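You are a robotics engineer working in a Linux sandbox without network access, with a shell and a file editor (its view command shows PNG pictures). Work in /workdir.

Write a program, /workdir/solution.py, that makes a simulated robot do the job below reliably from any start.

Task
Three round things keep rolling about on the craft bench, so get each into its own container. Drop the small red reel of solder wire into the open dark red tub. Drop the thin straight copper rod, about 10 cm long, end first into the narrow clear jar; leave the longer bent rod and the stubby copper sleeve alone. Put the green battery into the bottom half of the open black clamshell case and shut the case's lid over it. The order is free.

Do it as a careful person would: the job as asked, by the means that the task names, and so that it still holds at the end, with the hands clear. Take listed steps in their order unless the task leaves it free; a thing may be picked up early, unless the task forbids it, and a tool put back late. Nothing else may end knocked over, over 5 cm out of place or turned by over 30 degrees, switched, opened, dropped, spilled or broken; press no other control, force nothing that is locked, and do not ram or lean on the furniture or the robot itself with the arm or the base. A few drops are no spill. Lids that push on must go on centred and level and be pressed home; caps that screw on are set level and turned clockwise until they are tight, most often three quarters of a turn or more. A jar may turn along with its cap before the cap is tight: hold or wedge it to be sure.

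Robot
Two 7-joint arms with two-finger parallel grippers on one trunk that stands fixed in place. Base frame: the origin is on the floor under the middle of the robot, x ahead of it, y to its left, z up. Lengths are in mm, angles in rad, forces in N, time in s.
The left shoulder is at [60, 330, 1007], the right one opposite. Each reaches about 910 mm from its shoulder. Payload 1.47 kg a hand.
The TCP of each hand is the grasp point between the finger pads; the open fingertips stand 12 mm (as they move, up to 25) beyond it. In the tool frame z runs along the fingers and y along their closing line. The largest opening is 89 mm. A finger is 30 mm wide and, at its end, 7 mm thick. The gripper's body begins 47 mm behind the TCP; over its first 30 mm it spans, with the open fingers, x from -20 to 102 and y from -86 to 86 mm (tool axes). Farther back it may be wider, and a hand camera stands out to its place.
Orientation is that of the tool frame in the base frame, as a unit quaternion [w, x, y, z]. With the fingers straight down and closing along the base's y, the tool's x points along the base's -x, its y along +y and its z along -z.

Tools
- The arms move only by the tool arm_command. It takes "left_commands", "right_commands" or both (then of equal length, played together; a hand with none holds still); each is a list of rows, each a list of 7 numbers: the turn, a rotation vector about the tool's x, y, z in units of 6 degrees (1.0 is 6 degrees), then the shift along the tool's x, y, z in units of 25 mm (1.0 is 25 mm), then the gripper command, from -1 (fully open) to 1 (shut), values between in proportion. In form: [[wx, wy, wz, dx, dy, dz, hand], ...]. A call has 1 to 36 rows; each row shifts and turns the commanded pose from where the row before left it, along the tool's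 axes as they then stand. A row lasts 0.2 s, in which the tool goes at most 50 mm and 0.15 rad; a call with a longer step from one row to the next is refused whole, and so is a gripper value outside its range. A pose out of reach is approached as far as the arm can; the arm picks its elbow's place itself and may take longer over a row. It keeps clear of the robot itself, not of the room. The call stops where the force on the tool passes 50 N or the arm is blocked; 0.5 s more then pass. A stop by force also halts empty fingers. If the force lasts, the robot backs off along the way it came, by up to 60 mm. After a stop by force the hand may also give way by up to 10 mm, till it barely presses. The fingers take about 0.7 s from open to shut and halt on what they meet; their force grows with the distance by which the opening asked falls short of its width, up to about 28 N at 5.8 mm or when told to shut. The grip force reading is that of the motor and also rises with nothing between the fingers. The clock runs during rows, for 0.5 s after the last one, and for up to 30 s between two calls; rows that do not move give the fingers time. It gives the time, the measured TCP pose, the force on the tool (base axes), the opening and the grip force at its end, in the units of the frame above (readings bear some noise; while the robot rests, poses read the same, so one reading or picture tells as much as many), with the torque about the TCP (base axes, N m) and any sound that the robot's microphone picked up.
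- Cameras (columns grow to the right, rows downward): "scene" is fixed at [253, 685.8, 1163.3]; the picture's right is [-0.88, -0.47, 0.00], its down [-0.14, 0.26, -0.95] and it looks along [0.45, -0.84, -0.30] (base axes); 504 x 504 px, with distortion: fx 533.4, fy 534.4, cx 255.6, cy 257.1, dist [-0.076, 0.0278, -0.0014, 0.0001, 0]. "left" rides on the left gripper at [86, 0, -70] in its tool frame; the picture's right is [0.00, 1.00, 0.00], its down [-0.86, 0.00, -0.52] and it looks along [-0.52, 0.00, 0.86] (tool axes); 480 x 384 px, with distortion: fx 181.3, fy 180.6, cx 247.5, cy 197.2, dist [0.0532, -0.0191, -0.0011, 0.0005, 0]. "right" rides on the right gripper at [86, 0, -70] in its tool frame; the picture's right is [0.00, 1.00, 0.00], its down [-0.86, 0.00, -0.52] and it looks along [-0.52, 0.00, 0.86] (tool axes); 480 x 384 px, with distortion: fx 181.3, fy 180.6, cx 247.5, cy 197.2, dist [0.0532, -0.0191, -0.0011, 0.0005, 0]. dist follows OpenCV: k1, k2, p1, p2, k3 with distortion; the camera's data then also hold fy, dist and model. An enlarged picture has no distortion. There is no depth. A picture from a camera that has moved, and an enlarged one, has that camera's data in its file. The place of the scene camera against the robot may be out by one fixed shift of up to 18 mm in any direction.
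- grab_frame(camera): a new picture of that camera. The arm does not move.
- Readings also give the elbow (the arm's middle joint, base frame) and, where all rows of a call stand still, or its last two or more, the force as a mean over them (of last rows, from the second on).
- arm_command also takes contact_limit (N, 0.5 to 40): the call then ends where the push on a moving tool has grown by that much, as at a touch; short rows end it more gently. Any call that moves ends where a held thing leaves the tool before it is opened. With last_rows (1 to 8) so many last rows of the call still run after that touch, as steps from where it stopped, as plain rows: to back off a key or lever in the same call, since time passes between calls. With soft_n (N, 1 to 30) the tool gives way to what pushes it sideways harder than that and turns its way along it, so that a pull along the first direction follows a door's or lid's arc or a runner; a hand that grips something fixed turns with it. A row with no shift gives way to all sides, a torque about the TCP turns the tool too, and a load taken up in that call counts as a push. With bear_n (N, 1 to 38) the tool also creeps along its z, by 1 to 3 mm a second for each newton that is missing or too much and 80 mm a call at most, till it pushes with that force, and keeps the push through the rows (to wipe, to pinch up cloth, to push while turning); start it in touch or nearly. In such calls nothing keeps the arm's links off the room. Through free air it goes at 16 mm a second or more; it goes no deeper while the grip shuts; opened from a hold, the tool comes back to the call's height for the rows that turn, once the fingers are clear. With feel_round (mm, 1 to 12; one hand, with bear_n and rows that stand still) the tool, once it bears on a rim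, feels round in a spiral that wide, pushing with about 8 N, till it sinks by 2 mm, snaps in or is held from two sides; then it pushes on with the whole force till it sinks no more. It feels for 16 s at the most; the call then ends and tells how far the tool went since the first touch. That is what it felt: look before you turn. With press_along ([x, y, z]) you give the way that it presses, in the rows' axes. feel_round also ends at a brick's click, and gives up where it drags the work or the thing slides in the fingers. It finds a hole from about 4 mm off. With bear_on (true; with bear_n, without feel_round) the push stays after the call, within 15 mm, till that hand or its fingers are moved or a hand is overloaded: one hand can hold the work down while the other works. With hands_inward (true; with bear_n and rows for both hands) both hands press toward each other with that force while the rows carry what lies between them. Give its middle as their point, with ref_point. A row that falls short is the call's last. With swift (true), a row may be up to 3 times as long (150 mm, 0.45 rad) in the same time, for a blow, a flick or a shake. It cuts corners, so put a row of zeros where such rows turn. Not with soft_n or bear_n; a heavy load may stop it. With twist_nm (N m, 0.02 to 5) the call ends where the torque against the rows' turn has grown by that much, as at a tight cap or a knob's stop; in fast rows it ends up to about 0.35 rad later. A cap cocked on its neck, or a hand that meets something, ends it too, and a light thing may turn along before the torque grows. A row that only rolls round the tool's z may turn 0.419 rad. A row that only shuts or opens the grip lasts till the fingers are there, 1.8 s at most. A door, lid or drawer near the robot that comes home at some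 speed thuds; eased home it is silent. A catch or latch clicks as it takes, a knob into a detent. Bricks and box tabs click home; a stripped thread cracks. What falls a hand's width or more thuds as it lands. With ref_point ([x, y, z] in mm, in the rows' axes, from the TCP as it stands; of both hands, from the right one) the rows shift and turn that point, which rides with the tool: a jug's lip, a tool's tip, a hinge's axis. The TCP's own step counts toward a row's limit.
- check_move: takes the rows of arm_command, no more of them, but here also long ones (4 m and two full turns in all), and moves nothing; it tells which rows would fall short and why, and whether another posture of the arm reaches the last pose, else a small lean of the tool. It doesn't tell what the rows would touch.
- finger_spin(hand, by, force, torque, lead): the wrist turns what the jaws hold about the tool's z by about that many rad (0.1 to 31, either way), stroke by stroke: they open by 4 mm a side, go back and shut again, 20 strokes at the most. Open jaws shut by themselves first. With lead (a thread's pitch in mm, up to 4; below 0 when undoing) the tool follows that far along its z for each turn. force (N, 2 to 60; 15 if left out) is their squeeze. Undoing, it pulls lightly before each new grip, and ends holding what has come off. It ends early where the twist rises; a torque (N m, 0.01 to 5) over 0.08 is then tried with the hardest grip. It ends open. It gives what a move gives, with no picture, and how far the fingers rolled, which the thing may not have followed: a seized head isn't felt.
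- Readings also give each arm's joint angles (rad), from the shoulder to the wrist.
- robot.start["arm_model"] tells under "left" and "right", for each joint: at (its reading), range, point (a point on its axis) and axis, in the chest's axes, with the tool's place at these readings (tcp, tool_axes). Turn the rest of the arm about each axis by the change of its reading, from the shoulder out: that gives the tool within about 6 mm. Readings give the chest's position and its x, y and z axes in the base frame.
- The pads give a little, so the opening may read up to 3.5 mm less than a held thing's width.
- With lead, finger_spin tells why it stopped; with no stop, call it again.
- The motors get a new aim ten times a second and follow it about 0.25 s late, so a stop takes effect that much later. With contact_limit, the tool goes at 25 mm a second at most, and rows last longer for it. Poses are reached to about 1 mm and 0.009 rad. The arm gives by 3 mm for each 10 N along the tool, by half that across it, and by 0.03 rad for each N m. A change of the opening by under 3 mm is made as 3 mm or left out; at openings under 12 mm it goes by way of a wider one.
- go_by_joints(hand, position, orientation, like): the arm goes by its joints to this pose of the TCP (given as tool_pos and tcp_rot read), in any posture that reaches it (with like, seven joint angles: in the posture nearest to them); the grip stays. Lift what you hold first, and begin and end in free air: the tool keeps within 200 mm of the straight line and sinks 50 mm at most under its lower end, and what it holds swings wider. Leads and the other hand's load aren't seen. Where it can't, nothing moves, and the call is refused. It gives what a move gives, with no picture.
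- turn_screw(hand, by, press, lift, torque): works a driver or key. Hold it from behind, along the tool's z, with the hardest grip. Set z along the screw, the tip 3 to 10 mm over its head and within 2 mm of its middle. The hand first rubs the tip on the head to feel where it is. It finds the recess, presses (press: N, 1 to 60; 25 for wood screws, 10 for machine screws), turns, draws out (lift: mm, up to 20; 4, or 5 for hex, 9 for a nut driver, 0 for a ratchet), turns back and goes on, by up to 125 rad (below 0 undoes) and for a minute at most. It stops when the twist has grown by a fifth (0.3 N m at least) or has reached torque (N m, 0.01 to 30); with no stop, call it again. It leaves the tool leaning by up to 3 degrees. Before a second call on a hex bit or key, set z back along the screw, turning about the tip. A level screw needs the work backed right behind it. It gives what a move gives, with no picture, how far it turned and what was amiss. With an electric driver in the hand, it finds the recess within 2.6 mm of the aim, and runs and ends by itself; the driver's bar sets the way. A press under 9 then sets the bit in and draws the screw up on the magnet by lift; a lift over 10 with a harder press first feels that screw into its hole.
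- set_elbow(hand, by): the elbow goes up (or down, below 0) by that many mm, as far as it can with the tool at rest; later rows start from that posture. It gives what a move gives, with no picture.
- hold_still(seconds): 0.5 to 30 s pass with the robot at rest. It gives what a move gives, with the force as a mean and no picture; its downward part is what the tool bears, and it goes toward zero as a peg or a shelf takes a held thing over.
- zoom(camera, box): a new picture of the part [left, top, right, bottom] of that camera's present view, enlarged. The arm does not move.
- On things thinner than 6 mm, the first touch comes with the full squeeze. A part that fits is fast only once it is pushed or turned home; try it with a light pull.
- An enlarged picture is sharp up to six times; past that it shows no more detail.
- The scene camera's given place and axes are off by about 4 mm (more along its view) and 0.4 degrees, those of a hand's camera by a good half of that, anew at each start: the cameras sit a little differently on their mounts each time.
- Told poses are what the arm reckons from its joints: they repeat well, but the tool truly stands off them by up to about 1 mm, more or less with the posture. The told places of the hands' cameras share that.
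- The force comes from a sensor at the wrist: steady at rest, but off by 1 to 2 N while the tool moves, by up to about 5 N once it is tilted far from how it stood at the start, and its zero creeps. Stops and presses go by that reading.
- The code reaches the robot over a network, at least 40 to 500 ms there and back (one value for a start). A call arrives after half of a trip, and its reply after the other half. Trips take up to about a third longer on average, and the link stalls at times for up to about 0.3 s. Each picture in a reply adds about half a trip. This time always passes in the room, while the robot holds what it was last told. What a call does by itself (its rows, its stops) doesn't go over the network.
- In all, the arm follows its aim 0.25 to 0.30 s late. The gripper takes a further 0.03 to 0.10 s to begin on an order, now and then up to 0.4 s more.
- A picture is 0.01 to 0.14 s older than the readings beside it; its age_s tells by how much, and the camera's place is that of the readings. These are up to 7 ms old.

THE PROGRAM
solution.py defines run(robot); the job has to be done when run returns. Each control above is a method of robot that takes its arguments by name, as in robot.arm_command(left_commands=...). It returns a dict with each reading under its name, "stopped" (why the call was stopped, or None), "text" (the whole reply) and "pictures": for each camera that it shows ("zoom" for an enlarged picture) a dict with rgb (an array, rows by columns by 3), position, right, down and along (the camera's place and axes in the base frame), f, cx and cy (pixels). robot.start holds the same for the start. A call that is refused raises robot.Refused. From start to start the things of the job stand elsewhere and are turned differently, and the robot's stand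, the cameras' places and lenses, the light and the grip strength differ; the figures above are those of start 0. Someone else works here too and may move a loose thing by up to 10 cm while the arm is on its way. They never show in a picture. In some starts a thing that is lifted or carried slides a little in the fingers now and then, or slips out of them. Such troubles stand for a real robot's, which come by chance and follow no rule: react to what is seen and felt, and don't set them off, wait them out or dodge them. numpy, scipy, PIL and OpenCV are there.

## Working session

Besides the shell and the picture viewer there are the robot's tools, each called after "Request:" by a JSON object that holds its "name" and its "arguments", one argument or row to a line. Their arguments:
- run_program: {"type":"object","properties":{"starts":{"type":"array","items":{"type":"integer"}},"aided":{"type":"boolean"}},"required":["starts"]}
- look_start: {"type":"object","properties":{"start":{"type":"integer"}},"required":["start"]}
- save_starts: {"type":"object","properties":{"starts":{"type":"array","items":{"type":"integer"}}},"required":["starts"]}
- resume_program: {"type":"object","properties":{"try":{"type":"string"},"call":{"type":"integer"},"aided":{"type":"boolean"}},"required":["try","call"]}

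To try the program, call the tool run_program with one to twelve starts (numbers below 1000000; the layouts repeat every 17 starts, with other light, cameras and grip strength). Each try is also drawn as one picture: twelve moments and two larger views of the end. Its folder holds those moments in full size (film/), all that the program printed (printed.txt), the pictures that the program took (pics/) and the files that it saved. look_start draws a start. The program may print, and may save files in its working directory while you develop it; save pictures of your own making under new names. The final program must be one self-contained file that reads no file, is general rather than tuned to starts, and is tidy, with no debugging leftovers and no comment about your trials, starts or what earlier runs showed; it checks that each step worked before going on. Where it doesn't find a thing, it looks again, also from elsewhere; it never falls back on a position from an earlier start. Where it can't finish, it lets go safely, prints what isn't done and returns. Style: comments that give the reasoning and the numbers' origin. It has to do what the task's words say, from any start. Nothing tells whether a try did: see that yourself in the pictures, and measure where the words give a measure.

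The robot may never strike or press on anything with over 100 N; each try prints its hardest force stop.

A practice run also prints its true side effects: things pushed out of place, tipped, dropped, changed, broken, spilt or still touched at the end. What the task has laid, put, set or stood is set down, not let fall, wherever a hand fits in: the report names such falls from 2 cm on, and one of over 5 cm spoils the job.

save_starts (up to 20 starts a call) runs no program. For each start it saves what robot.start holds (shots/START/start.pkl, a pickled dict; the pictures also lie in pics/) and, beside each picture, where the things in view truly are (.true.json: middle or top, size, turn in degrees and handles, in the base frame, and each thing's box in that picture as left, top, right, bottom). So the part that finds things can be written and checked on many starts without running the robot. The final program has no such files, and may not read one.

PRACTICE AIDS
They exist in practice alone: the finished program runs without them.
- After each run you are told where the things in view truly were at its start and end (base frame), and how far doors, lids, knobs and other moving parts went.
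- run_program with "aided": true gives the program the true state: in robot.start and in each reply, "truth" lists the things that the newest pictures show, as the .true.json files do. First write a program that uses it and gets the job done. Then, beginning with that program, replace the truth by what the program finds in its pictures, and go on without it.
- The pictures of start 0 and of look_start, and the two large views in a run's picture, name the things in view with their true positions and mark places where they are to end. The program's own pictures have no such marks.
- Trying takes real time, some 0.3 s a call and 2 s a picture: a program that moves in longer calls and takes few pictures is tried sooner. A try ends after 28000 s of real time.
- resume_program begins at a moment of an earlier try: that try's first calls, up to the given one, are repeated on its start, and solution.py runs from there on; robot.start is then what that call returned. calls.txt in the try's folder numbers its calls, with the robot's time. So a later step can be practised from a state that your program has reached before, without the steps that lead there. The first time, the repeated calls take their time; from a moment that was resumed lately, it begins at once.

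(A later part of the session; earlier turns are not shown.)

```bash
cd /workdir/dev; cat -n p1_geometry.py
```

```text
     1	"""Put the solder reel into the tub, the straight copper rod into the jar and the battery into
     2	the clamshell case, and shut the case.
     3	
     4	Everything is found in enlarged pictures of the two hand cameras and looked at again just before
     5	the hand gets there. Grasps and release poses are chosen from a set of candidates by reach and
     6	clearance, and confirmed with check_move. Lengths are in mm, angles in rad, all in the base frame.
     7	"""
     8	from dataclasses import dataclass, replace
     9	from itertools import product
    10	
    11	import cv2
    12	import numpy as np
    13	from scipy import ndimage
    14	from scipy.spatial.transform import Rotation
    15	
    16	DEG = np.pi / 180
    17	UP = np.array([0.0, 0.0, 1.0])
    18	
    19	# Sizes of the things: the models against which the pictures are matched.
    20	REEL_RADIUS, REEL_HEIGHT = 27.0, 28.0
    21	BATTERY_LENGTH, BATTERY_RADIUS = 50.0, 7.0
    22	ROD_LENGTH, ROD_RADIUS = 100.0, 3.0
    23	TUB_RADIUS, TUB_FOOT_RADIUS, TUB_HEIGHT = 66.0, 54.0, 85.0
    24	JAR_RADIUS, JAR_MOUTH_RADIUS, JAR_HEIGHT = 25.0, 21.0, 92.0
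    25	CASE_LENGTH, CASE_WIDTH, CASE_HEIGHT, CASE_CORNER = 184.0, 108.0, 33.0, 42.0
    26	LID_DEPTH, LID_OPEN = 34.0, 95 * DEG
    27	FLOOR = 4.0  # thickness of the containers' bottoms
    28	
    29	# From robot.start["arm_model"]: the wrist joint lies 247 mm behind the TCP and 76 mm off the
    30	# tool's axis, and can be at most 649 mm from the shoulder.
    31	WRIST_BACK, WRIST_OFF, ARM_LENGTH = 247.0, 76.0, 649.0
    32	FULL_OPENING = 89.0
    33	
    34	
    35	# ---------------------------------------------------------------------------------------------
    36	# Geometry. A pose is [x, y, z, lean_x, lean_y, heading]: the tool leans from straight down
    37	# toward the level vector (lean_x, lean_y) by that vector's length, and heading is the bearing of
    38	# its camera side. Heading is not wrapped, so blending two poses never winds the wrist the wrong
    39	# way round.
    40	# ---------------------------------------------------------------------------------------------
    41	
    42	def level(bearing):
    43	    return np.stack([np.cos(bearing), np.sin(bearing), np.zeros_like(bearing)], axis=-1)
    44	
    45	
    46	def bearing_of(vector):
    47	    return float(np.arctan2(vector[1], vector[0]))
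    48	
    49	
    50	def wrap(angle, period=2 * np.pi):
    51	    return (angle + period / 2) % period - period / 2
    52	
    53	
    54	def unit(vector):
    55	    return vector / max(np.linalg.norm(vector), 1e-9)
    56	
    57	
    58	def swing(lean_x, lean_y):
    59	    return Rotation.from_rotvec([lean_y, -lean_x, 0.0]).as_matrix()
    60	
    61	
    62	def axes_of(pose):
    63	    """The tool's x, y and z axes as the columns of a matrix."""
    64	    c, s = np.cos(pose[5]), np.sin(pose[5])
    65	    return swing(pose[3], pose[4]) @ np.array([[c, s, 0.0], [s, -c, 0.0], [0.0, 0.0, -1.0]])
    66	
    67	
    68	def pose_from(position, axes, near_heading):
    69	    z = axes[:, 2]
    70	    lean = np.arccos(np.clip(-z[2], -1, 1)) * unit(z[:2])
    71	    heading = bearing_of(swing(*lean).T @ axes[:, 0])
    72	    return np.array([*position, *lean, near_heading + wrap(heading - near_heading)])
    73	
    74	
    75	def leaning(heading, lean, roll=0.0):
    76	    """A pose at the origin that leans toward its heading, and is then rolled about that."""
    77	    axes = axes_of([0, 0, 0, *(lean * level(heading)[:2]), heading])
    78	    return pose_from(np.zeros(3), Rotation.from_rotvec(level(heading) * roll).as_matrix() @ axes, heading)
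    79	
    80	
    81	def placed(pose, tool_point, place):
    82	    """The pose, shifted so that a point of the tool frame comes to a place."""
    83	    return shifted(pose, place - to_base(pose, tool_point))
    84	
    85	
    86	def shifted(pose, shift):
    87	    return pose + np.array([*shift, 0.0, 0.0, 0.0])
    88	
    89	
    90	def drawn_back(pose, height):
    91	    """The pose, moved back along its fingers until it is that much higher."""
    92	    fingers = axes_of(pose)[:, 2]
    93	    return shifted(pose, fingers * height / fingers[2])
    94	
    95	
    96	def to_base(pose, tool_points):
    97	    return pose[:3] + np.asarray(tool_points) @ axes_of(pose).T
    98	
    99	
   100	def to_tool(pose, points):
   101	    return (np.asarray(points) - pose[:3]) @ axes_of(pose)
   102	
   103	
   104	def between(start, goal, step, turn):
   105	    """Poses from start (left out) to goal, at most `step` mm and `turn` rad apart."""
   106	    change = goal - start
   107	    angle = np.linalg.norm(change[3:5]) + abs(change[5])
   108	    count = int(max(1, np.ceil(np.linalg.norm(change[:3]) / step), np.ceil(angle / turn)))
   109	    return [start + change * k / count for k in range(1, count + 1)]
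   110	
   111	
   112	def fingertip(opening):
   113	    """How far the fingertips stand beyond the TCP: the fingers swing on 55 mm links, which
   114	    gives the stated 12 mm when open and 25 mm when nearly shut."""
   115	    return np.sqrt(55.0 ** 2 - (opening / 2 - 9) ** 2) - 30
   116	
   117	
   118	def lowest_fingertip(pose, opening):
   119	    """Height of the fingers' lowest corner; a finger is 30 mm wide and ends 7 mm thick."""
   120	    corners = [(x, y * (opening / 2 + 7), fingertip(opening)) for x in (-15, 15) for y in (-1, 1)]
   121	    return to_base(pose, corners)[:, 2].min()
   122	
   123	
   124	def hand_balls(opening):
   125	    """The hand as balls [x, y, z, radius] in the tool frame, traced from side views of it."""
   126	    tip = fingertip(opening)
   127	    balls = [(-45, 0, -100, 22), (92, 0, -82, 22), (58, 0, -110, 12),  # back box, camera, bracket
   128	             (0, 0, -185, 45), (0, 0, -245, 60)]  # wrist
   129	    for y in (-26, 0, 26):  # body
   130	        balls += [(5, y, -70, 26), (3, y, -100, 30), (0, 0.6 * y, -135, 36)]
   131	    for side in (-1, 1):
   132	        balls += [(x, side * (opening / 2 + 4), tip - 5, 5) for x in (-10, 0, 10)]
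   133	        balls += [(x, side * (opening / 2 + 7), tip - back, 8) for x in (-8, 8) for back in (17, 31)]
   134	        joint = np.array([0, side * (opening / 2 + 11), tip - 46, 12])
   135	        knuckle = np.array([0, side * (44 + 0.4 * opening), -44 - 0.3 * opening, 9])
   136	        balls += [joint, (joint + knuckle) / 2, knuckle]
   137	    return np.array(balls, float)
   138	
   139	
   140	def box_distance(offsets, half_sizes, rounding=0.0):
   141	    excess = np.abs(offsets) - (np.array(half_sizes) - rounding)
   142	    outside = np.linalg.norm(np.maximum(excess, 0), axis=-1)
   143	    return outside + np.minimum(excess.max(axis=-1), 0) - rounding
   144	
   145	
   146	def case_outline(inset):
   147	    """Evenly spaced points (along, to the front, 0) that far inside of the case's outline, which
   148	    is a rectangle with round corners."""
   149	    outward = level(np.linspace(0, 2 * np.pi, 2000))
   150	    straight = np.array([CASE_LENGTH / 2, CASE_WIDTH / 2, 0]) - CASE_CORNER
   151	    points = np.sign(outward) * straight + (CASE_CORNER - inset) * outward
   152	    run = np.append(0, np.linalg.norm(np.diff(points, axis=0), axis=1).cumsum())
   153	    return np.column_stack([np.interp(np.linspace(0, run[-1], 36), run, column) for column in points.T])
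   154	
   155	
   156	@dataclass
   157	class Thing:
   158	    """A thing on the bench. `foot` is the point of the bench under its middle. `bearing` is that
   159	    of a lying cylinder's axis, or of the case's long side with the hinge to its right."""
   160	    name: str
   161	    foot: np.ndarray
   162	    bearing: float = 0.0
   163	    lying: bool = False
   164	    lid: float = LID_OPEN
   165	
   166	    @property
   167	    def size(self):
   168	        """Radius and length of the cylinder that holds a round thing."""
   169	        return {"reel": (REEL_RADIUS, REEL_HEIGHT), "battery": (BATTERY_RADIUS, BATTERY_LENGTH),
   170	                "rod": (ROD_RADIUS, ROD_LENGTH), "tub": (TUB_RADIUS, TUB_HEIGHT),
   171	                "jar": (JAR_RADIUS, JAR_HEIGHT)}[self.name]
   172	
   173	    @property
   174	    def axis(self):
   175	        return level(self.bearing) if self.lying else UP
   176	
   177	    @property
   178	    def middle(self):
   179	        if self.name == "case":
   180	            return self.foot + UP * CASE_HEIGHT
   181	        radius, length = self.size
   182	        return self.foot + UP * (radius if self.lying else length / 2)
   183	
   184	    def spine(self):
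   185	        """Points along a round thing's axis."""
   186	        return self.middle + np.outer(np.linspace(-0.5, 0.5, 11) * self.size[1], self.axis)
   187	
   188	    def lid_frame(self, angle):
   189	        """The middle of the case's hinge, and as rows the directions along the hinge, across the
   190	        lid and out of the lid's back."""
   191	        front = level(self.bearing + np.pi / 2)
   192	        hinge = self.foot - front * CASE_WIDTH / 2 + UP * CASE_HEIGHT
   193	        c, s = np.cos(angle), np.sin(angle)
   194	        return hinge, np.array([level(self.bearing), c * front + s * UP, c * UP - s * front])
   195	
   196	    def hulls(self):
   197	        """Clouds of points whose hulls are what the tub or the case hides from a camera."""
   198	        if self.name == "tub":
   199	            circle = level(np.linspace(0, 2 * np.pi, 36))
   200	            return [self.foot + np.vstack([TUB_FOOT_RADIUS * circle, TUB_RADIUS * circle + UP * TUB_HEIGHT])]
   201	        rim = case_outline(0) + [0, CASE_WIDTH / 2, 0]
   202	        (hinge, shut), (_, lid) = self.lid_frame(0.0), self.lid_frame(self.lid)
   203	        return [hinge + np.vstack([rim, rim - UP * CASE_HEIGHT]) @ shut,
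   204	                hinge + np.vstack([rim, rim + UP * LID_DEPTH]) @ lid]
   205	
   206	    def lid_distance(self, points):
   207	        hinge, axes = self.lid_frame(self.lid)
   208	        offsets = (points - hinge) @ axes.T - [0, CASE_WIDTH / 2, LID_DEPTH / 2]
   209	        return box_distance(offsets, (CASE_LENGTH / 2, CASE_WIDTH / 2 + 4, LID_DEPTH / 2), 6)
   210	
   211	    def distance(self, points, hollow=False):
   212	        """Distance of points from the thing; with `hollow` the inside of a container is free."""
   213	        offsets = points - self.foot
   214	        if self.name == "case":
   215	            flat = offsets @ np.array([level(self.bearing), level(self.bearing + np.pi / 2)]).T
   216	            across = box_distance(flat, (CASE_LENGTH / 2, CASE_WIDTH / 2), CASE_CORNER)
   217	            along = offsets[..., 2] - CASE_HEIGHT
   218	        else:
   219	            radius, length = self.size
   220	            offsets = points - self.middle
   221	            along = offsets @ self.axis
   222	            if self.name == "tub":
   223	                radius = np.interp(along, (-length / 2, length / 2), (TUB_FOOT_RADIUS, radius))
   224	            across = np.linalg.norm(offsets - along[..., None] * self.axis, axis=-1) - radius
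   225	            along = np.abs(along) - length / 2
   226	        if hollow:
   227	            across = np.abs(across + 4) - 4  # a wall of 8 mm, which allows for its taper
   228	        body = box_distance(np.stack([across + 1e3, along + 1e3], axis=-1), (1e3, 1e3))
   229	        return np.minimum(body, self.lid_distance(points)) if self.name == "case" else body
   230	
   231	
   232	@dataclass
   233	class Load:
   234	    """A held thing: its middle and its axis in the tool frame. The rod's axis points to its free
   235	    end."""
   236	    name: str
   237	    middle: np.ndarray
   238	    axis: np.ndarray
   239	    width: float  # of the jaws that hold it
   240	    origin: np.ndarray  # the pose in which it was gripped
   241	
   242	    @property
   243	    def free_end(self):
   244	        return self.middle + self.axis * ROD_LENGTH / 2
   245	
   246	    def balls(self):
   247	        radius, length = Thing(self.name, UP).size
   248	        if self.name == "reel":
   249	            spoke = unit(np.cross(self.axis, [1, 0, 0])) * (radius - length / 2)
   250	            spokes = Rotation.from_rotvec(np.outer(np.arange(0, 360, 60) * DEG, self.axis)).apply(spoke)
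   251	            return np.column_stack([self.middle + spokes, np.full(6, length / 2 + 3)])
   252	        return np.array([[*(self.middle + self.axis * s), radius]
   253	                         for s in np.linspace(radius - length / 2, length / 2 - radius, 7)])
   254	
   255	
   256	# ---------------------------------------------------------------------------------------------
   257	# The arms
   258	# ---------------------------------------------------------------------------------------------
   259	
   260	class Setback(Exception):
   261	    """A step did not work out; the job that it belongs to starts over."""
   262	
   263	
   264	class Hand:
   265	    def __init__(self, robot, name):
   266	        self.robot, self.name = robot, name
   267	        self.side = 1 if name == "left" else -1
   268	        self.shoulder = np.add(robot.start["chest position"],
   269	                               robot.start["arm_model"][name]["point"][0])
   270	        self.opening = FULL_OPENING  # as last asked for
   271	        self.load = None
   272	        self.read(robot.start, [np.zeros(6)])
   273	        picture = robot.start["pictures"][name]
   274	        self.eye = to_tool(self.pose, picture["position"])
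   275	        self.camera_axes = np.array([picture["right"], picture["down"], picture["along"]]) @ axes_of(self.pose)
   276	        self.focal, self.centre = picture["f"], np.array([picture["cx"], picture["cy"]])
   277	        self.picture_size = np.array(picture["rgb"].shape[1::-1])
   278	
   279	    def read(self, reply, asked):
   280	        """Take over the readings. The nearest of the poses asked for tells how far the heading
   281	        is wound."""
   282	        w, x, y, z = reply[self.name + "_tcp_rot"]
   283	        axes = Rotation.from_quat([x, y, z, w]).as_matrix()
   284	        position = reply[self.name + "_tool_pos"]
   285	        nearest = min(asked, key=lambda pose: np.linalg.norm(pose[:3] - position)
   286	                      + 100 * np.linalg.norm(axes_of(pose) - axes))
   287	        self.pose = pose_from(position, axes, nearest[5])
   288	        self.width = reply[self.name + "_gripper_width"]
   289	
   290	    def bearing_to(self, place):
   291	        return bearing_of(place[:3] - self.shoulder)
   292	
   293	    def spare_reach(self, pose):
   294	        z = axes_of(pose)[:, 2]
   295	        span = pose[:3] - WRIST_BACK * z - self.shoulder
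   296	        along = span @ z
   297	        return ARM_LENGTH - np.hypot(along, np.linalg.norm(span - along * z) - WRIST_OFF)
   298	
   299	    def balls(self):
   300	        """The hand and what it holds."""
   301	        if self.load:
   302	            return np.vstack([hand_balls(self.load.width), self.load.balls()])
   303	        return hand_balls(self.opening)
   304	
   305	    def box_round(self, point, radius):
   306	        """The part of the camera's picture that shows a ball round the point."""
   307	        local = self.camera_axes @ (to_tool(self.pose, point) - self.eye)
   308	        depth = max(local[2], 30.0)
   309	        height = self.picture_size[1]
   310	        zoom = np.clip(height * depth ** 2 / (2 * self.focal * radius * np.linalg.norm(local)), 1, 6)
   311	        half = self.picture_size / zoom / 2
   312	        middle = np.clip(self.centre + self.focal * local[:2] / depth, half, self.picture_size - half)
   313	        return [*(middle - half), *(middle + half)]
   314	
   315	    def rows(self, poses):
   316	        """One row of arm_command for each pose, from where the hand stands."""
   317	        rows, last = [], self.pose
   318	        for pose in poses:
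   319	            turn = Rotation.from_matrix(axes_of(last).T @ axes_of(pose)).as_rotvec() / (6 * DEG)
   320	            shift = to_tool(last, pose[:3]) / 25
   321	            rows.append([*map(float, turn), *map(float, shift), 1 - 2 * self.opening / FULL_OPENING])
   322	            last = pose
   323	        return rows
   324	
   325	    def command(self, poses, **options):
   326	        reply = self.robot.arm_command(**{self.name + "_commands": self.rows(poses)}, **options)
   327	        self.read(reply, poses)
   328	        return reply["stopped"]
   329	
   330	    def can_follow(self, path):
   331	        poses = [pose for start, goal in zip([self.pose] + path, path)
   332	                 for pose in between(start, goal, 150, 0.8)]
   333	        if len(poses) > 36:  # check_move takes no more rows than that
   334	            poses = [poses[k] for k in np.linspace(0, len(poses) - 1, 36).round().astype(int)]
   335	        try:
   336	            reply = self.robot.check_move(**{self.name + "_commands": self.rows(poses)})
   337	        except self.robot.Refused:
   338	            return False
   339	        return "fall short" not in reply["text"]
   340	
   341	    def follow(self, path, speed=200.0, **options):
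   342	        """Go through the poses at about `speed` mm/s; returns why it was stopped, if it was."""
   343	        while path:
   344	            rows = [(pose, leg) for leg, (start, goal) in enumerate(zip([self.pose] + path, path))
   345	                    for pose in between(start, goal, speed * 0.2, 0.13)]  # a row lasts 0.2 s
   346	            stopped = self.command([pose for pose, _ in rows[:36]], **options)
   347	            if stopped or len(rows) <= 36:
   348	                return stopped
   349	            if np.linalg.norm(self.pose[:3] - rows[35][0][:3]) > 15:
   350	                return "the arm lags behind"
   351	            path = path[rows[36][1]:]
   352	        return None
   353	
   354	    def move(self, path, speed=200.0):
   355	        """A move through free air, which has to arrive with its load."""
   356	        stopped = self.follow(path, speed)
   357	        self.check_load()
   358	        if stopped:
   359	            raise Setback(f"the {self.name} hand was stopped: {stopped}")
   360	        if np.linalg.norm(self.pose[:3] - path[-1][:3]) > 6:
   361	            raise Setback(f"the {self.name} hand fell short")
   362	
   363	    def feel(self, goal, speed=22.0, force=3.0):
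   364	        """Creep to the goal, but no farther than a touch; tells whether there was one. The force
   365	        reading wanders by up to 2 N in motion, hence 3 N."""
   366	        touched = self.follow([goal], speed, contact_limit=force) is not None
   367	        self.check_load()
   368	        return touched
   369	
   370	    def set_jaws(self, opening):
   371	        self.opening = opening
   372	        self.command([self.pose] * 3)
   373	
   374	    def release(self, slack):
   375	        width, self.load = self.load.width, None
   376	        self.set_jaws(width + slack)
   377	
   378	    def check_load(self):
   379	        """Jaws that were told to shut close up once their load is gone."""
   380	        if self.load and self.width < 0.6 * self.load.width:
   381	            name, self.load = self.load.name, None
   382	            raise Setback(f"the {name} slipped out of the fingers")
   383	
   384	    def go_by_joints(self, pose):
   385	        """Go to a pose high in free air, and there into the plain elbow-up posture with the wrist
   386	        in the middle of its ranges."""
   387	        x, y, z, w = map(float, Rotation.from_matrix(axes_of(pose)).as_quat())
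   388	        outward = -self.side * self.bearing_to(pose)
   389	        reply = self.robot.go_by_joints(hand=self.name, position=[*map(float, pose[:3])],
   390	                                        orientation=[w, x, y, z],
   391	                                        like=[outward, -0.3, 0.0, 2.3, 0.0, 0.6, outward])
   392	        self.read(reply, [pose])
```

```bash
cd /workdir/dev; cat -n p2_sight.py
```

```text
     1	
     2	
     3	# ---------------------------------------------------------------------------------------------
     4	# Seeing. A thing is found by moving a model of it about until its outline lies on edges and its
     5	# body on its colour, in all the given pictures at once.
     6	# ---------------------------------------------------------------------------------------------
     7	
     8	def ramp(value, low, high):
     9	    return np.clip((value - low) / (high - low), 0, 1)
    10	
    11	
    12	def colour_match(name, rgb):
    13	    """From 0 to 1, how well each pixel has the thing's colour. Ratios keep this independent of
    14	    the light; the constants in them keep the grain of dark pixels from counting as colour."""
    15	    r, g, b = np.moveaxis(rgb, -1, 0)
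    16	    redness = (r - g) / (r + g + 40)  # mat 0.04, bench 0.08, copper 0.19, reel 0.45
    17	    not_orange = ramp(b / (g + 10), 0.3, 0.45)  # orange 0.2, copper and reel 0.6
    18	    if name == "reel":
    19	        return ramp(redness, 0.25, 0.38) * ramp(r, 60, 90) * not_orange
    20	    if name == "rod":
    21	        return ramp(redness, 0.07, 0.16) * ramp(redness, 0.4, 0.3) * ramp(r, 45, 75) * not_orange
    22	    if name == "battery":
    23	        return ramp((g - np.maximum(r, b)) / (r + g + 40), 0.01, 0.07)
    24	    if name == "tub":
    25	        return ramp(redness, 0.08, 0.2) * ramp(r, 130, 90)
    26	    if name == "case":
    27	        return ramp(redness, 0.12, 0.07) * ramp(r, 90, 65)
    28	    return np.ones_like(r)  # glass has the colour of whatever is behind it
    29	
    30	
    31	def edge_directions(rgb, scale):
    32	    """For each pixel (cos, sin) of twice the direction of its edge, near 0 where there is none.
    33	    Taken in the logarithm and divided by the contrast round about, black on dark brown and glass
    34	    on grey stand out like any other edge."""
    35	    blur = max(0.9, 0.4 * scale)
    36	    across, down = np.gradient(cv2.GaussianBlur(np.log(rgb + 12), None, blur), axis=(1, 0))
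    37	    xx, yy, xy = ((a * b).sum(axis=-1) for a, b in ((across, across), (down, down), (across, down)))
    38	    contrast = (xx + yy + cv2.GaussianBlur(xx + yy, None, 2.5 * blur)) / 2
    39	    grain = (0.013 / blur) ** 2
    40	    return np.dstack([yy - xx, -2 * xy]) / (contrast + grain)[..., None]
    41	
    42	
    43	def sample(image, pixels):
    44	    """The image at a table of pixels; 0 outside of it."""
    45	    return cv2.remap(image, pixels, None, cv2.INTER_LINEAR)
    46	
    47	
    48	class View:
    49	    """An enlarged, and therefore undistorted, picture of what lies round `target`."""
    50	
    51	    def __init__(self, picture, target, hands):
    52	        self.rgb = picture["rgb"].astype(np.float32)
    53	        self.eye = np.float32(picture["position"])
    54	        right, down, along = np.float32([picture["right"], picture["down"], picture["along"]])
    55	        focal = float(picture["f"])
    56	        self.lens = np.float32([focal * right + picture["cx"] * along,
    57	                                focal * down + picture["cy"] * along, along]).T
    58	        self.scale = focal / max(float((target - self.eye) @ along), 60.0)  # pixels per mm
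    59	        self.edges = edge_directions(self.rgb, self.scale)
    60	        self.clear = np.ones(self.rgb.shape[:2], np.float32)  # 0 where a hand is in the way
    61	        for hand in hands:
    62	            balls = hand_balls(hand.width)
    63	            for middle, radius in zip(to_base(hand.pose, balls[:, :3]), balls[:, 3]):
    64	                depth = (middle - self.eye) @ along
    65	                if depth > 1.5 * radius:
    66	                    cv2.circle(self.clear, self.pixels(middle).astype(int),
    67	                               int(focal * radius / depth), 0, -1)
    68	
    69	    def pixels(self, points):
    70	        local = (np.float32(points) - self.eye) @ self.lens
    71	        return local[..., :2] / np.maximum(local[..., 2:], 10)
    72	
    73	    def layers(self, name, blur, covers):
    74	        """Colour match, edge directions and visibility, blurred by `blur` mm. A cover is a cloud
    75	        of points round something that hides what is behind it."""
    76	        clear = self.clear.copy()
    77	        for cover in covers:
    78	            cv2.fillConvexPoly(clear, cv2.convexHull(self.pixels(cover).astype(np.int32)), 0)
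    79	        colour = cv2.GaussianBlur(colour_match(name, self.rgb), None, 0.6 * blur * self.scale,
    80	                                  borderType=cv2.BORDER_CONSTANT)
    81	        edges = cv2.GaussianBlur(self.edges, None, blur * self.scale)
    82	        return np.dstack([colour, edges, np.ones_like(clear)]) * clear[..., None]
    83	
    84	
    85	def bench_height(left_views, right_views, highest):
    86	    """The height at which the two hands' pictures, laid flat, agree best."""
    87	    def detail(view):
    88	        grey = np.log(view.rgb.mean(axis=-1) + 12)
    89	        band = cv2.GaussianBlur(grey, None, 2.0) - cv2.GaussianBlur(grey, None, 6.0)
    90	        return np.tanh(band / 0.03) * view.clear
    91	
    92	    sides = [[(view, detail(view)) for view in views] for views in (left_views, right_views)]
    93	    patch = grid(np.arange(-50, 450, 2.5), np.arange(-250, 250, 2.5), [0.0]).reshape(200, 200, 3)
    94	    patch[..., :2] += (left_views[0].eye + right_views[0].eye)[:2] / 2
    95	    heights, agreement = np.arange(highest - 400, highest, 2.0), []
    96	    for height in heights:
    97	        left, right = (sum(sample(image, view.pixels(patch + UP * height)) for view, image in side)
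    98	                       for side in sides)
    99	        agreement.append((left * right).mean())
   100	    return float(heights[np.argmax(ndimage.gaussian_filter1d(agreement, 1))])
   101	
   102	
   103	def ring(along, radius, start=-180, end=180, count=24):
   104	    """Points (along the axis, across it, toward the eye) of a circle; 0 degrees is nearest."""
   105	    angles = np.linspace(start, end, count) * DEG
   106	    return np.column_stack([np.full(count, along), radius * np.sin(angles), radius * np.cos(angles)])
   107	
   108	
   109	@dataclass
   110	class Model:
   111	    """What to expect round a thing's middle: curves that lie on edges, points inside that have
   112	    its colour, and groups of points outside that have not. The case's coordinates are (along, to
   113	    the front, up), those of a round thing (along its axis, across it, toward the eye)."""
   114	    name: str
   115	    curves: list
   116	    inside: np.ndarray
   117	    outside: list
   118	    edge_share: float  # of the score; more for things that differ little from their ground
   119	
   120	    def score(self, views, layers, middles, axes):
   121	        """From 0 (nothing there) to about 1, for each of the given places and directions."""
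   122	        parts = [*self.curves, self.inside, *self.outside]
   123	        probes, stops = np.float32(np.vstack(parts)), np.cumsum([len(part) for part in parts])
   124	        middles, axes, count = np.float32(middles), np.float32(axes), len(self.curves)
   125	        evidence, seen = 0.0, 0.0
   126	        for view, layer in zip(views, layers):
   127	            across = np.cross(np.float32(UP) if self.name == "case" else view.eye - middles, axes)
   128	            across /= np.linalg.norm(across, axis=-1, keepdims=True) + 1e-6
   129	            frames = np.stack([axes, across, np.cross(axes, across)], axis=1)
   130	            pixels = view.pixels(middles[:, None] + probes @ frames)
   131	            found, cosine, sine, clear = np.moveaxis(sample(layer, pixels), -1, 0)
   132	            for curve in map(slice, [0, *stops], stops[:count]):
   133	                run, rise = np.moveaxis(np.gradient(pixels[:, curve], axis=1), -1, 0)
   134	                found[:, curve] = ((cosine[:, curve] * (run ** 2 - rise ** 2) + sine[:, curve] * 2 * run * rise)
   135	                                   / (run ** 2 + rise ** 2 + 1e-6))
   136	            evidence, seen = evidence + found, seen + clear
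   137	        evidence /= np.maximum(seen, 1)
   138	        # A point that no picture shows may have the colour or not.
   139	        evidence[:, stops[count - 1]:] += 0.35 * np.maximum(1 - seen[:, stops[count - 1]:], 0)
   140	        means = [part.mean(axis=1) for part in np.split(evidence, stops[:-1], axis=1)]
   141	        edges, (inside, *outside) = means[:count], means[count:]
   142	        outline = (np.mean(edges, axis=0) + np.min(edges, axis=0)) / 2  # no curve may be missing
   143	        alone = 1 - np.max([0 * inside, *outside], axis=0)
   144	        return inside * (self.edge_share * outline + (1 - self.edge_share) * alone)
   145	
   146	
   147	def bar_model(name, radius, length, ends=(-1, 1)):
   148	    half = length / 2
   149	    sides, beside = ([np.linspace((-half, y, 0), (half, y, 0), 12) for y in (-width, width)]
   150	                     for width in (radius, radius + 5))
   151	    beyond = [np.linspace((end * (half + 4), 0, 0), (end * (half + 10), 0, 0), 4) for end in ends]
   152	    return Model(name, sides, np.linspace((1 - half, 0, 0), (half - 1, 0, 0), 24), beside + beyond, 0.3)
   153	
   154	
   155	def model_of(thing):
   156	    name = thing.name
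   157	    if name == "case":
   158	        rim, floor = case_outline(2), case_outline(20)[::3]
   159	        hinge, axes = Thing(name, -UP * CASE_HEIGHT).lid_frame(thing.lid)
   160	        lid, lining = (hinge + (part + [0, CASE_WIDTH / 2, 0]) @ axes for part in (rim, floor))
   161	        return Model(name, [rim, lid], np.vstack([floor, lining]), [], 0.75)
   162	    radius, length = thing.size
   163	    top = length / 2
   164	    if name == "rod":
   165	        # Its length is what tells it from the longer bent rod and from the stubby sleeve.
   166	        return bar_model(name, radius, length)
   167	    if name == "battery":
   168	        # Only the green part: that shifts the middle by 5 mm, well within a finger's width.
   169	        return bar_model(name, radius, length - 10)
   170	    if name == "reel":
   171	        # One flange faces the eye; of the other only the nearest edge shows beside the wire.
   172	        flanges = np.vstack([ring(top, radius - 4), ring(top, radius - 12, count=12),
   173	                             ring(1 - top, radius - 1, -50, 50, 10)])
   174	        round_about = [ring(top + 2, radius + 6, start, start + 60, 6) for start in (90, 150, 210)]
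   175	        return Model(name, [ring(top, radius)], flanges, round_about + [ring(-top - 2, radius + 6, -60, 60, 8)], 0.3)
   176	    if name == "tub":
   177	        curves = [ring(top, radius, count=36), ring(-top, TUB_FOOT_RADIUS, -60, 60, 12)]
   178	        return Model(name, curves, ring(top, radius - 9), [ring(top, radius + 9, 90, 270)], 0.5)
   179	    # The jar's curves run in the middle of its 3 mm glass: round the mouth, and on either side
   180	    # down the neck and the wall, which is straight for two thirds of the height, and round the foot.
   181	    heights = np.linspace(0.45, -0.45, 14) * length
   182	    radii = np.interp(heights / length, [0.2, 0.38], [radius, JAR_MOUTH_RADIUS]) - 1.5
   183	    side = np.vstack([np.column_stack([heights, radii, 0 * radii]), ring(-top, radius - 1, 80, 0, 7)])
   184	    return Model(name, [ring(top, JAR_MOUTH_RADIUS - 1.5), side, side * [1, -1, 1]], np.zeros((1, 3)), [], 1.0)
   185	
   186	
   187	def steps_within(limit, step):
   188	    return step * np.arange(-(limit // step), limit // step + 1)
   189	
   190	
   191	def grid(*ranges):
   192	    return np.stack(np.meshgrid(*ranges, indexing="ij"), axis=-1).reshape(-1, len(ranges))
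   193	
   194	
   195	def best_fits(model, views, covers, placing, guesses, steps):
   196	    """(score, parameters) of the best few fits, best first. `placing` turns rows of parameters
   197	    into middles and axes. The guesses, `steps` apart, are tried on blurred pictures, and the best
   198	    of them are then refined on sharper ones."""
   199	    def scores(layers, trials):
   200	        return np.concatenate([model.score(views, layers, *placing(trials[k:k + 1000]))
   201	                               for k in range(0, len(trials), 1000)])
   202	
   203	    blurred, sharp = ([view.layers(model.name, blur, covers) for view in views]
   204	                      for blur in (0.6 * steps[0], 1.2))
   205	    ranked = guesses[np.argsort(-scores(blurred, guesses))]
   206	    fits = []
   207	    while len(ranked) and len(fits) < 6:
   208	        best = ranked[0]
   209	        ranked = ranked[(np.abs(ranked - best) > 2.5 * np.array(steps)).any(axis=1)]
   210	        for layers, share in ((blurred, 0.4), (sharp, 0.25), (sharp, 0.08)):
   211	            trials = best + grid(*[np.unique(np.arange(-2, 3) * step * share) for step in steps])
   212	            results = scores(layers, trials)
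   213	            best = trials[np.argmax(results)]
   214	        fits.append((float(results.max()), best))
   215	    return sorted(fits, key=lambda fit: -fit[0])
   216	
   217	
   218	def locate(thing, views, reach, turn=np.pi, covers=()):
   219	    """(score, thing) for the likeliest places of a thing on the bench, within `reach` mm and
   220	    `turn` rad of how it is given, best first."""
   221	    upright = thing.name != "case" and not thing.lying
   222	
   223	    def placing(rows):
   224	        axes = np.tile(UP, (len(rows), 1)) if upright else level(rows[:, 2])
   225	        return np.column_stack([rows[:, :2], np.full(len(rows), thing.middle[2])]), axes
   226	
   227	    # The steps are about as fine as the thing's narrowest feature.
   228	    step, twist = {"rod": (3.0, 5 * DEG), "case": (9.0, 9 * DEG)}.get(thing.name, (4.0, 12 * DEG))
   229	    offsets = steps_within(reach, step)
   230	    places = thing.middle + grid(offsets, offsets, [0.0])
   231	    # Away from the given place, only those well in view and near its colour are worth trying.
   232	    spread = 2.0 if thing.name in ("rod", "battery") else 25.0
   233	    pixels = [view.pixels(places).reshape(len(offsets), -1, 2) for view in views]
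   234	    colour = np.max([sample(view.layers(thing.name, spread, covers), table)[..., 0].ravel()
   235	                     for view, table in zip(views, pixels)], axis=0)
   236	    places = places[(colour > max(colour.max() * (0.9 if thing.name == "jar" else 0.3), 0.02))
   237	                    | (np.linalg.norm(places - thing.middle, axis=1) < 15)]
   238	    if thing.name in ("rod", "battery"):
   239	        turn = min(turn, np.pi / 2)  # both ends look alike
   240	    bearings = thing.bearing + steps_within(0 if upright else turn, twist)
   241	    guesses = np.column_stack([places[:, :2].repeat(len(bearings), axis=0), np.tile(bearings, len(places))])
   242	    fits = best_fits(model_of(thing), views, covers, placing, guesses, (step, step, 0 if upright else twist))
   243	    return [(score, replace(thing, foot=np.array([x, y, thing.foot[2]]), bearing=bearing))
   244	            for score, (x, y, bearing) in fits]
   245	
   246	
   247	def locate_held_rod(load, pose, views):
   248	    """(score, load) of the rod in a hand at this pose. It stays in the plane between the pads and
   249	    crosses them, but may have slid and turned there. Only its free half is matched: the fingers
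   250	    hide most of the other."""
   251	    def in_tool(rows):
   252	        along, across, angle = rows.T
   253	        axes = np.column_stack([np.cos(angle), 0 * angle, np.sin(angle)])
   254	        pads = np.array([-5, 0, fingertip(load.width) - 8])
   255	        return pads + along[:, None] * axes + across[:, None] * np.cross(axes, [0, 1, 0]), axes
   256	
   257	    def placing(rows):
   258	        middles, axes = in_tool(rows)
   259	        return to_base(pose, middles + axes * ROD_LENGTH / 4), axes @ axes_of(pose).T
   260	
   261	    steps = (3.0, 3.0, 3 * DEG)
   262	    angles = np.arctan2(load.axis[2], load.axis[0]) + steps_within(45 * DEG, steps[2])
   263	    guesses = grid(np.arange(9, 58, steps[0]), steps_within(12, steps[1]), angles)
   264	    model = bar_model("rod", ROD_RADIUS, ROD_LENGTH / 2, ends=(1,))
   265	    score, best = best_fits(model, views, (), placing, guesses, steps)[0]
   266	    (middle,), (axis,) = in_tool(best[None])
   267	    return score, replace(load, middle=middle, axis=axis)
   268	
   269	
   270	def rod_in_jar_score(jar, views):
   271	    """How well a rod that stands on the jar's floor, leaning any way, fits the pictures."""
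   272	    def placing(rows):
   273	        axes = np.column_stack([rows[:, 2:], np.sqrt(1 - (rows[:, 2:] ** 2).sum(axis=1))])
   274	        return jar.foot + np.column_stack([rows[:, :2], FLOOR + axes[:, 2] * ROD_LENGTH / 2]), axes
   275	
   276	    steps = (3.0, 3.0, 0.08, 0.08)
   277	    guesses = grid(*map(steps_within, (18, 18, 0.41, 0.41), steps))
   278	    return best_fits(bar_model("rod", ROD_RADIUS, ROD_LENGTH), views, (), placing, guesses, steps)[0][0]
```

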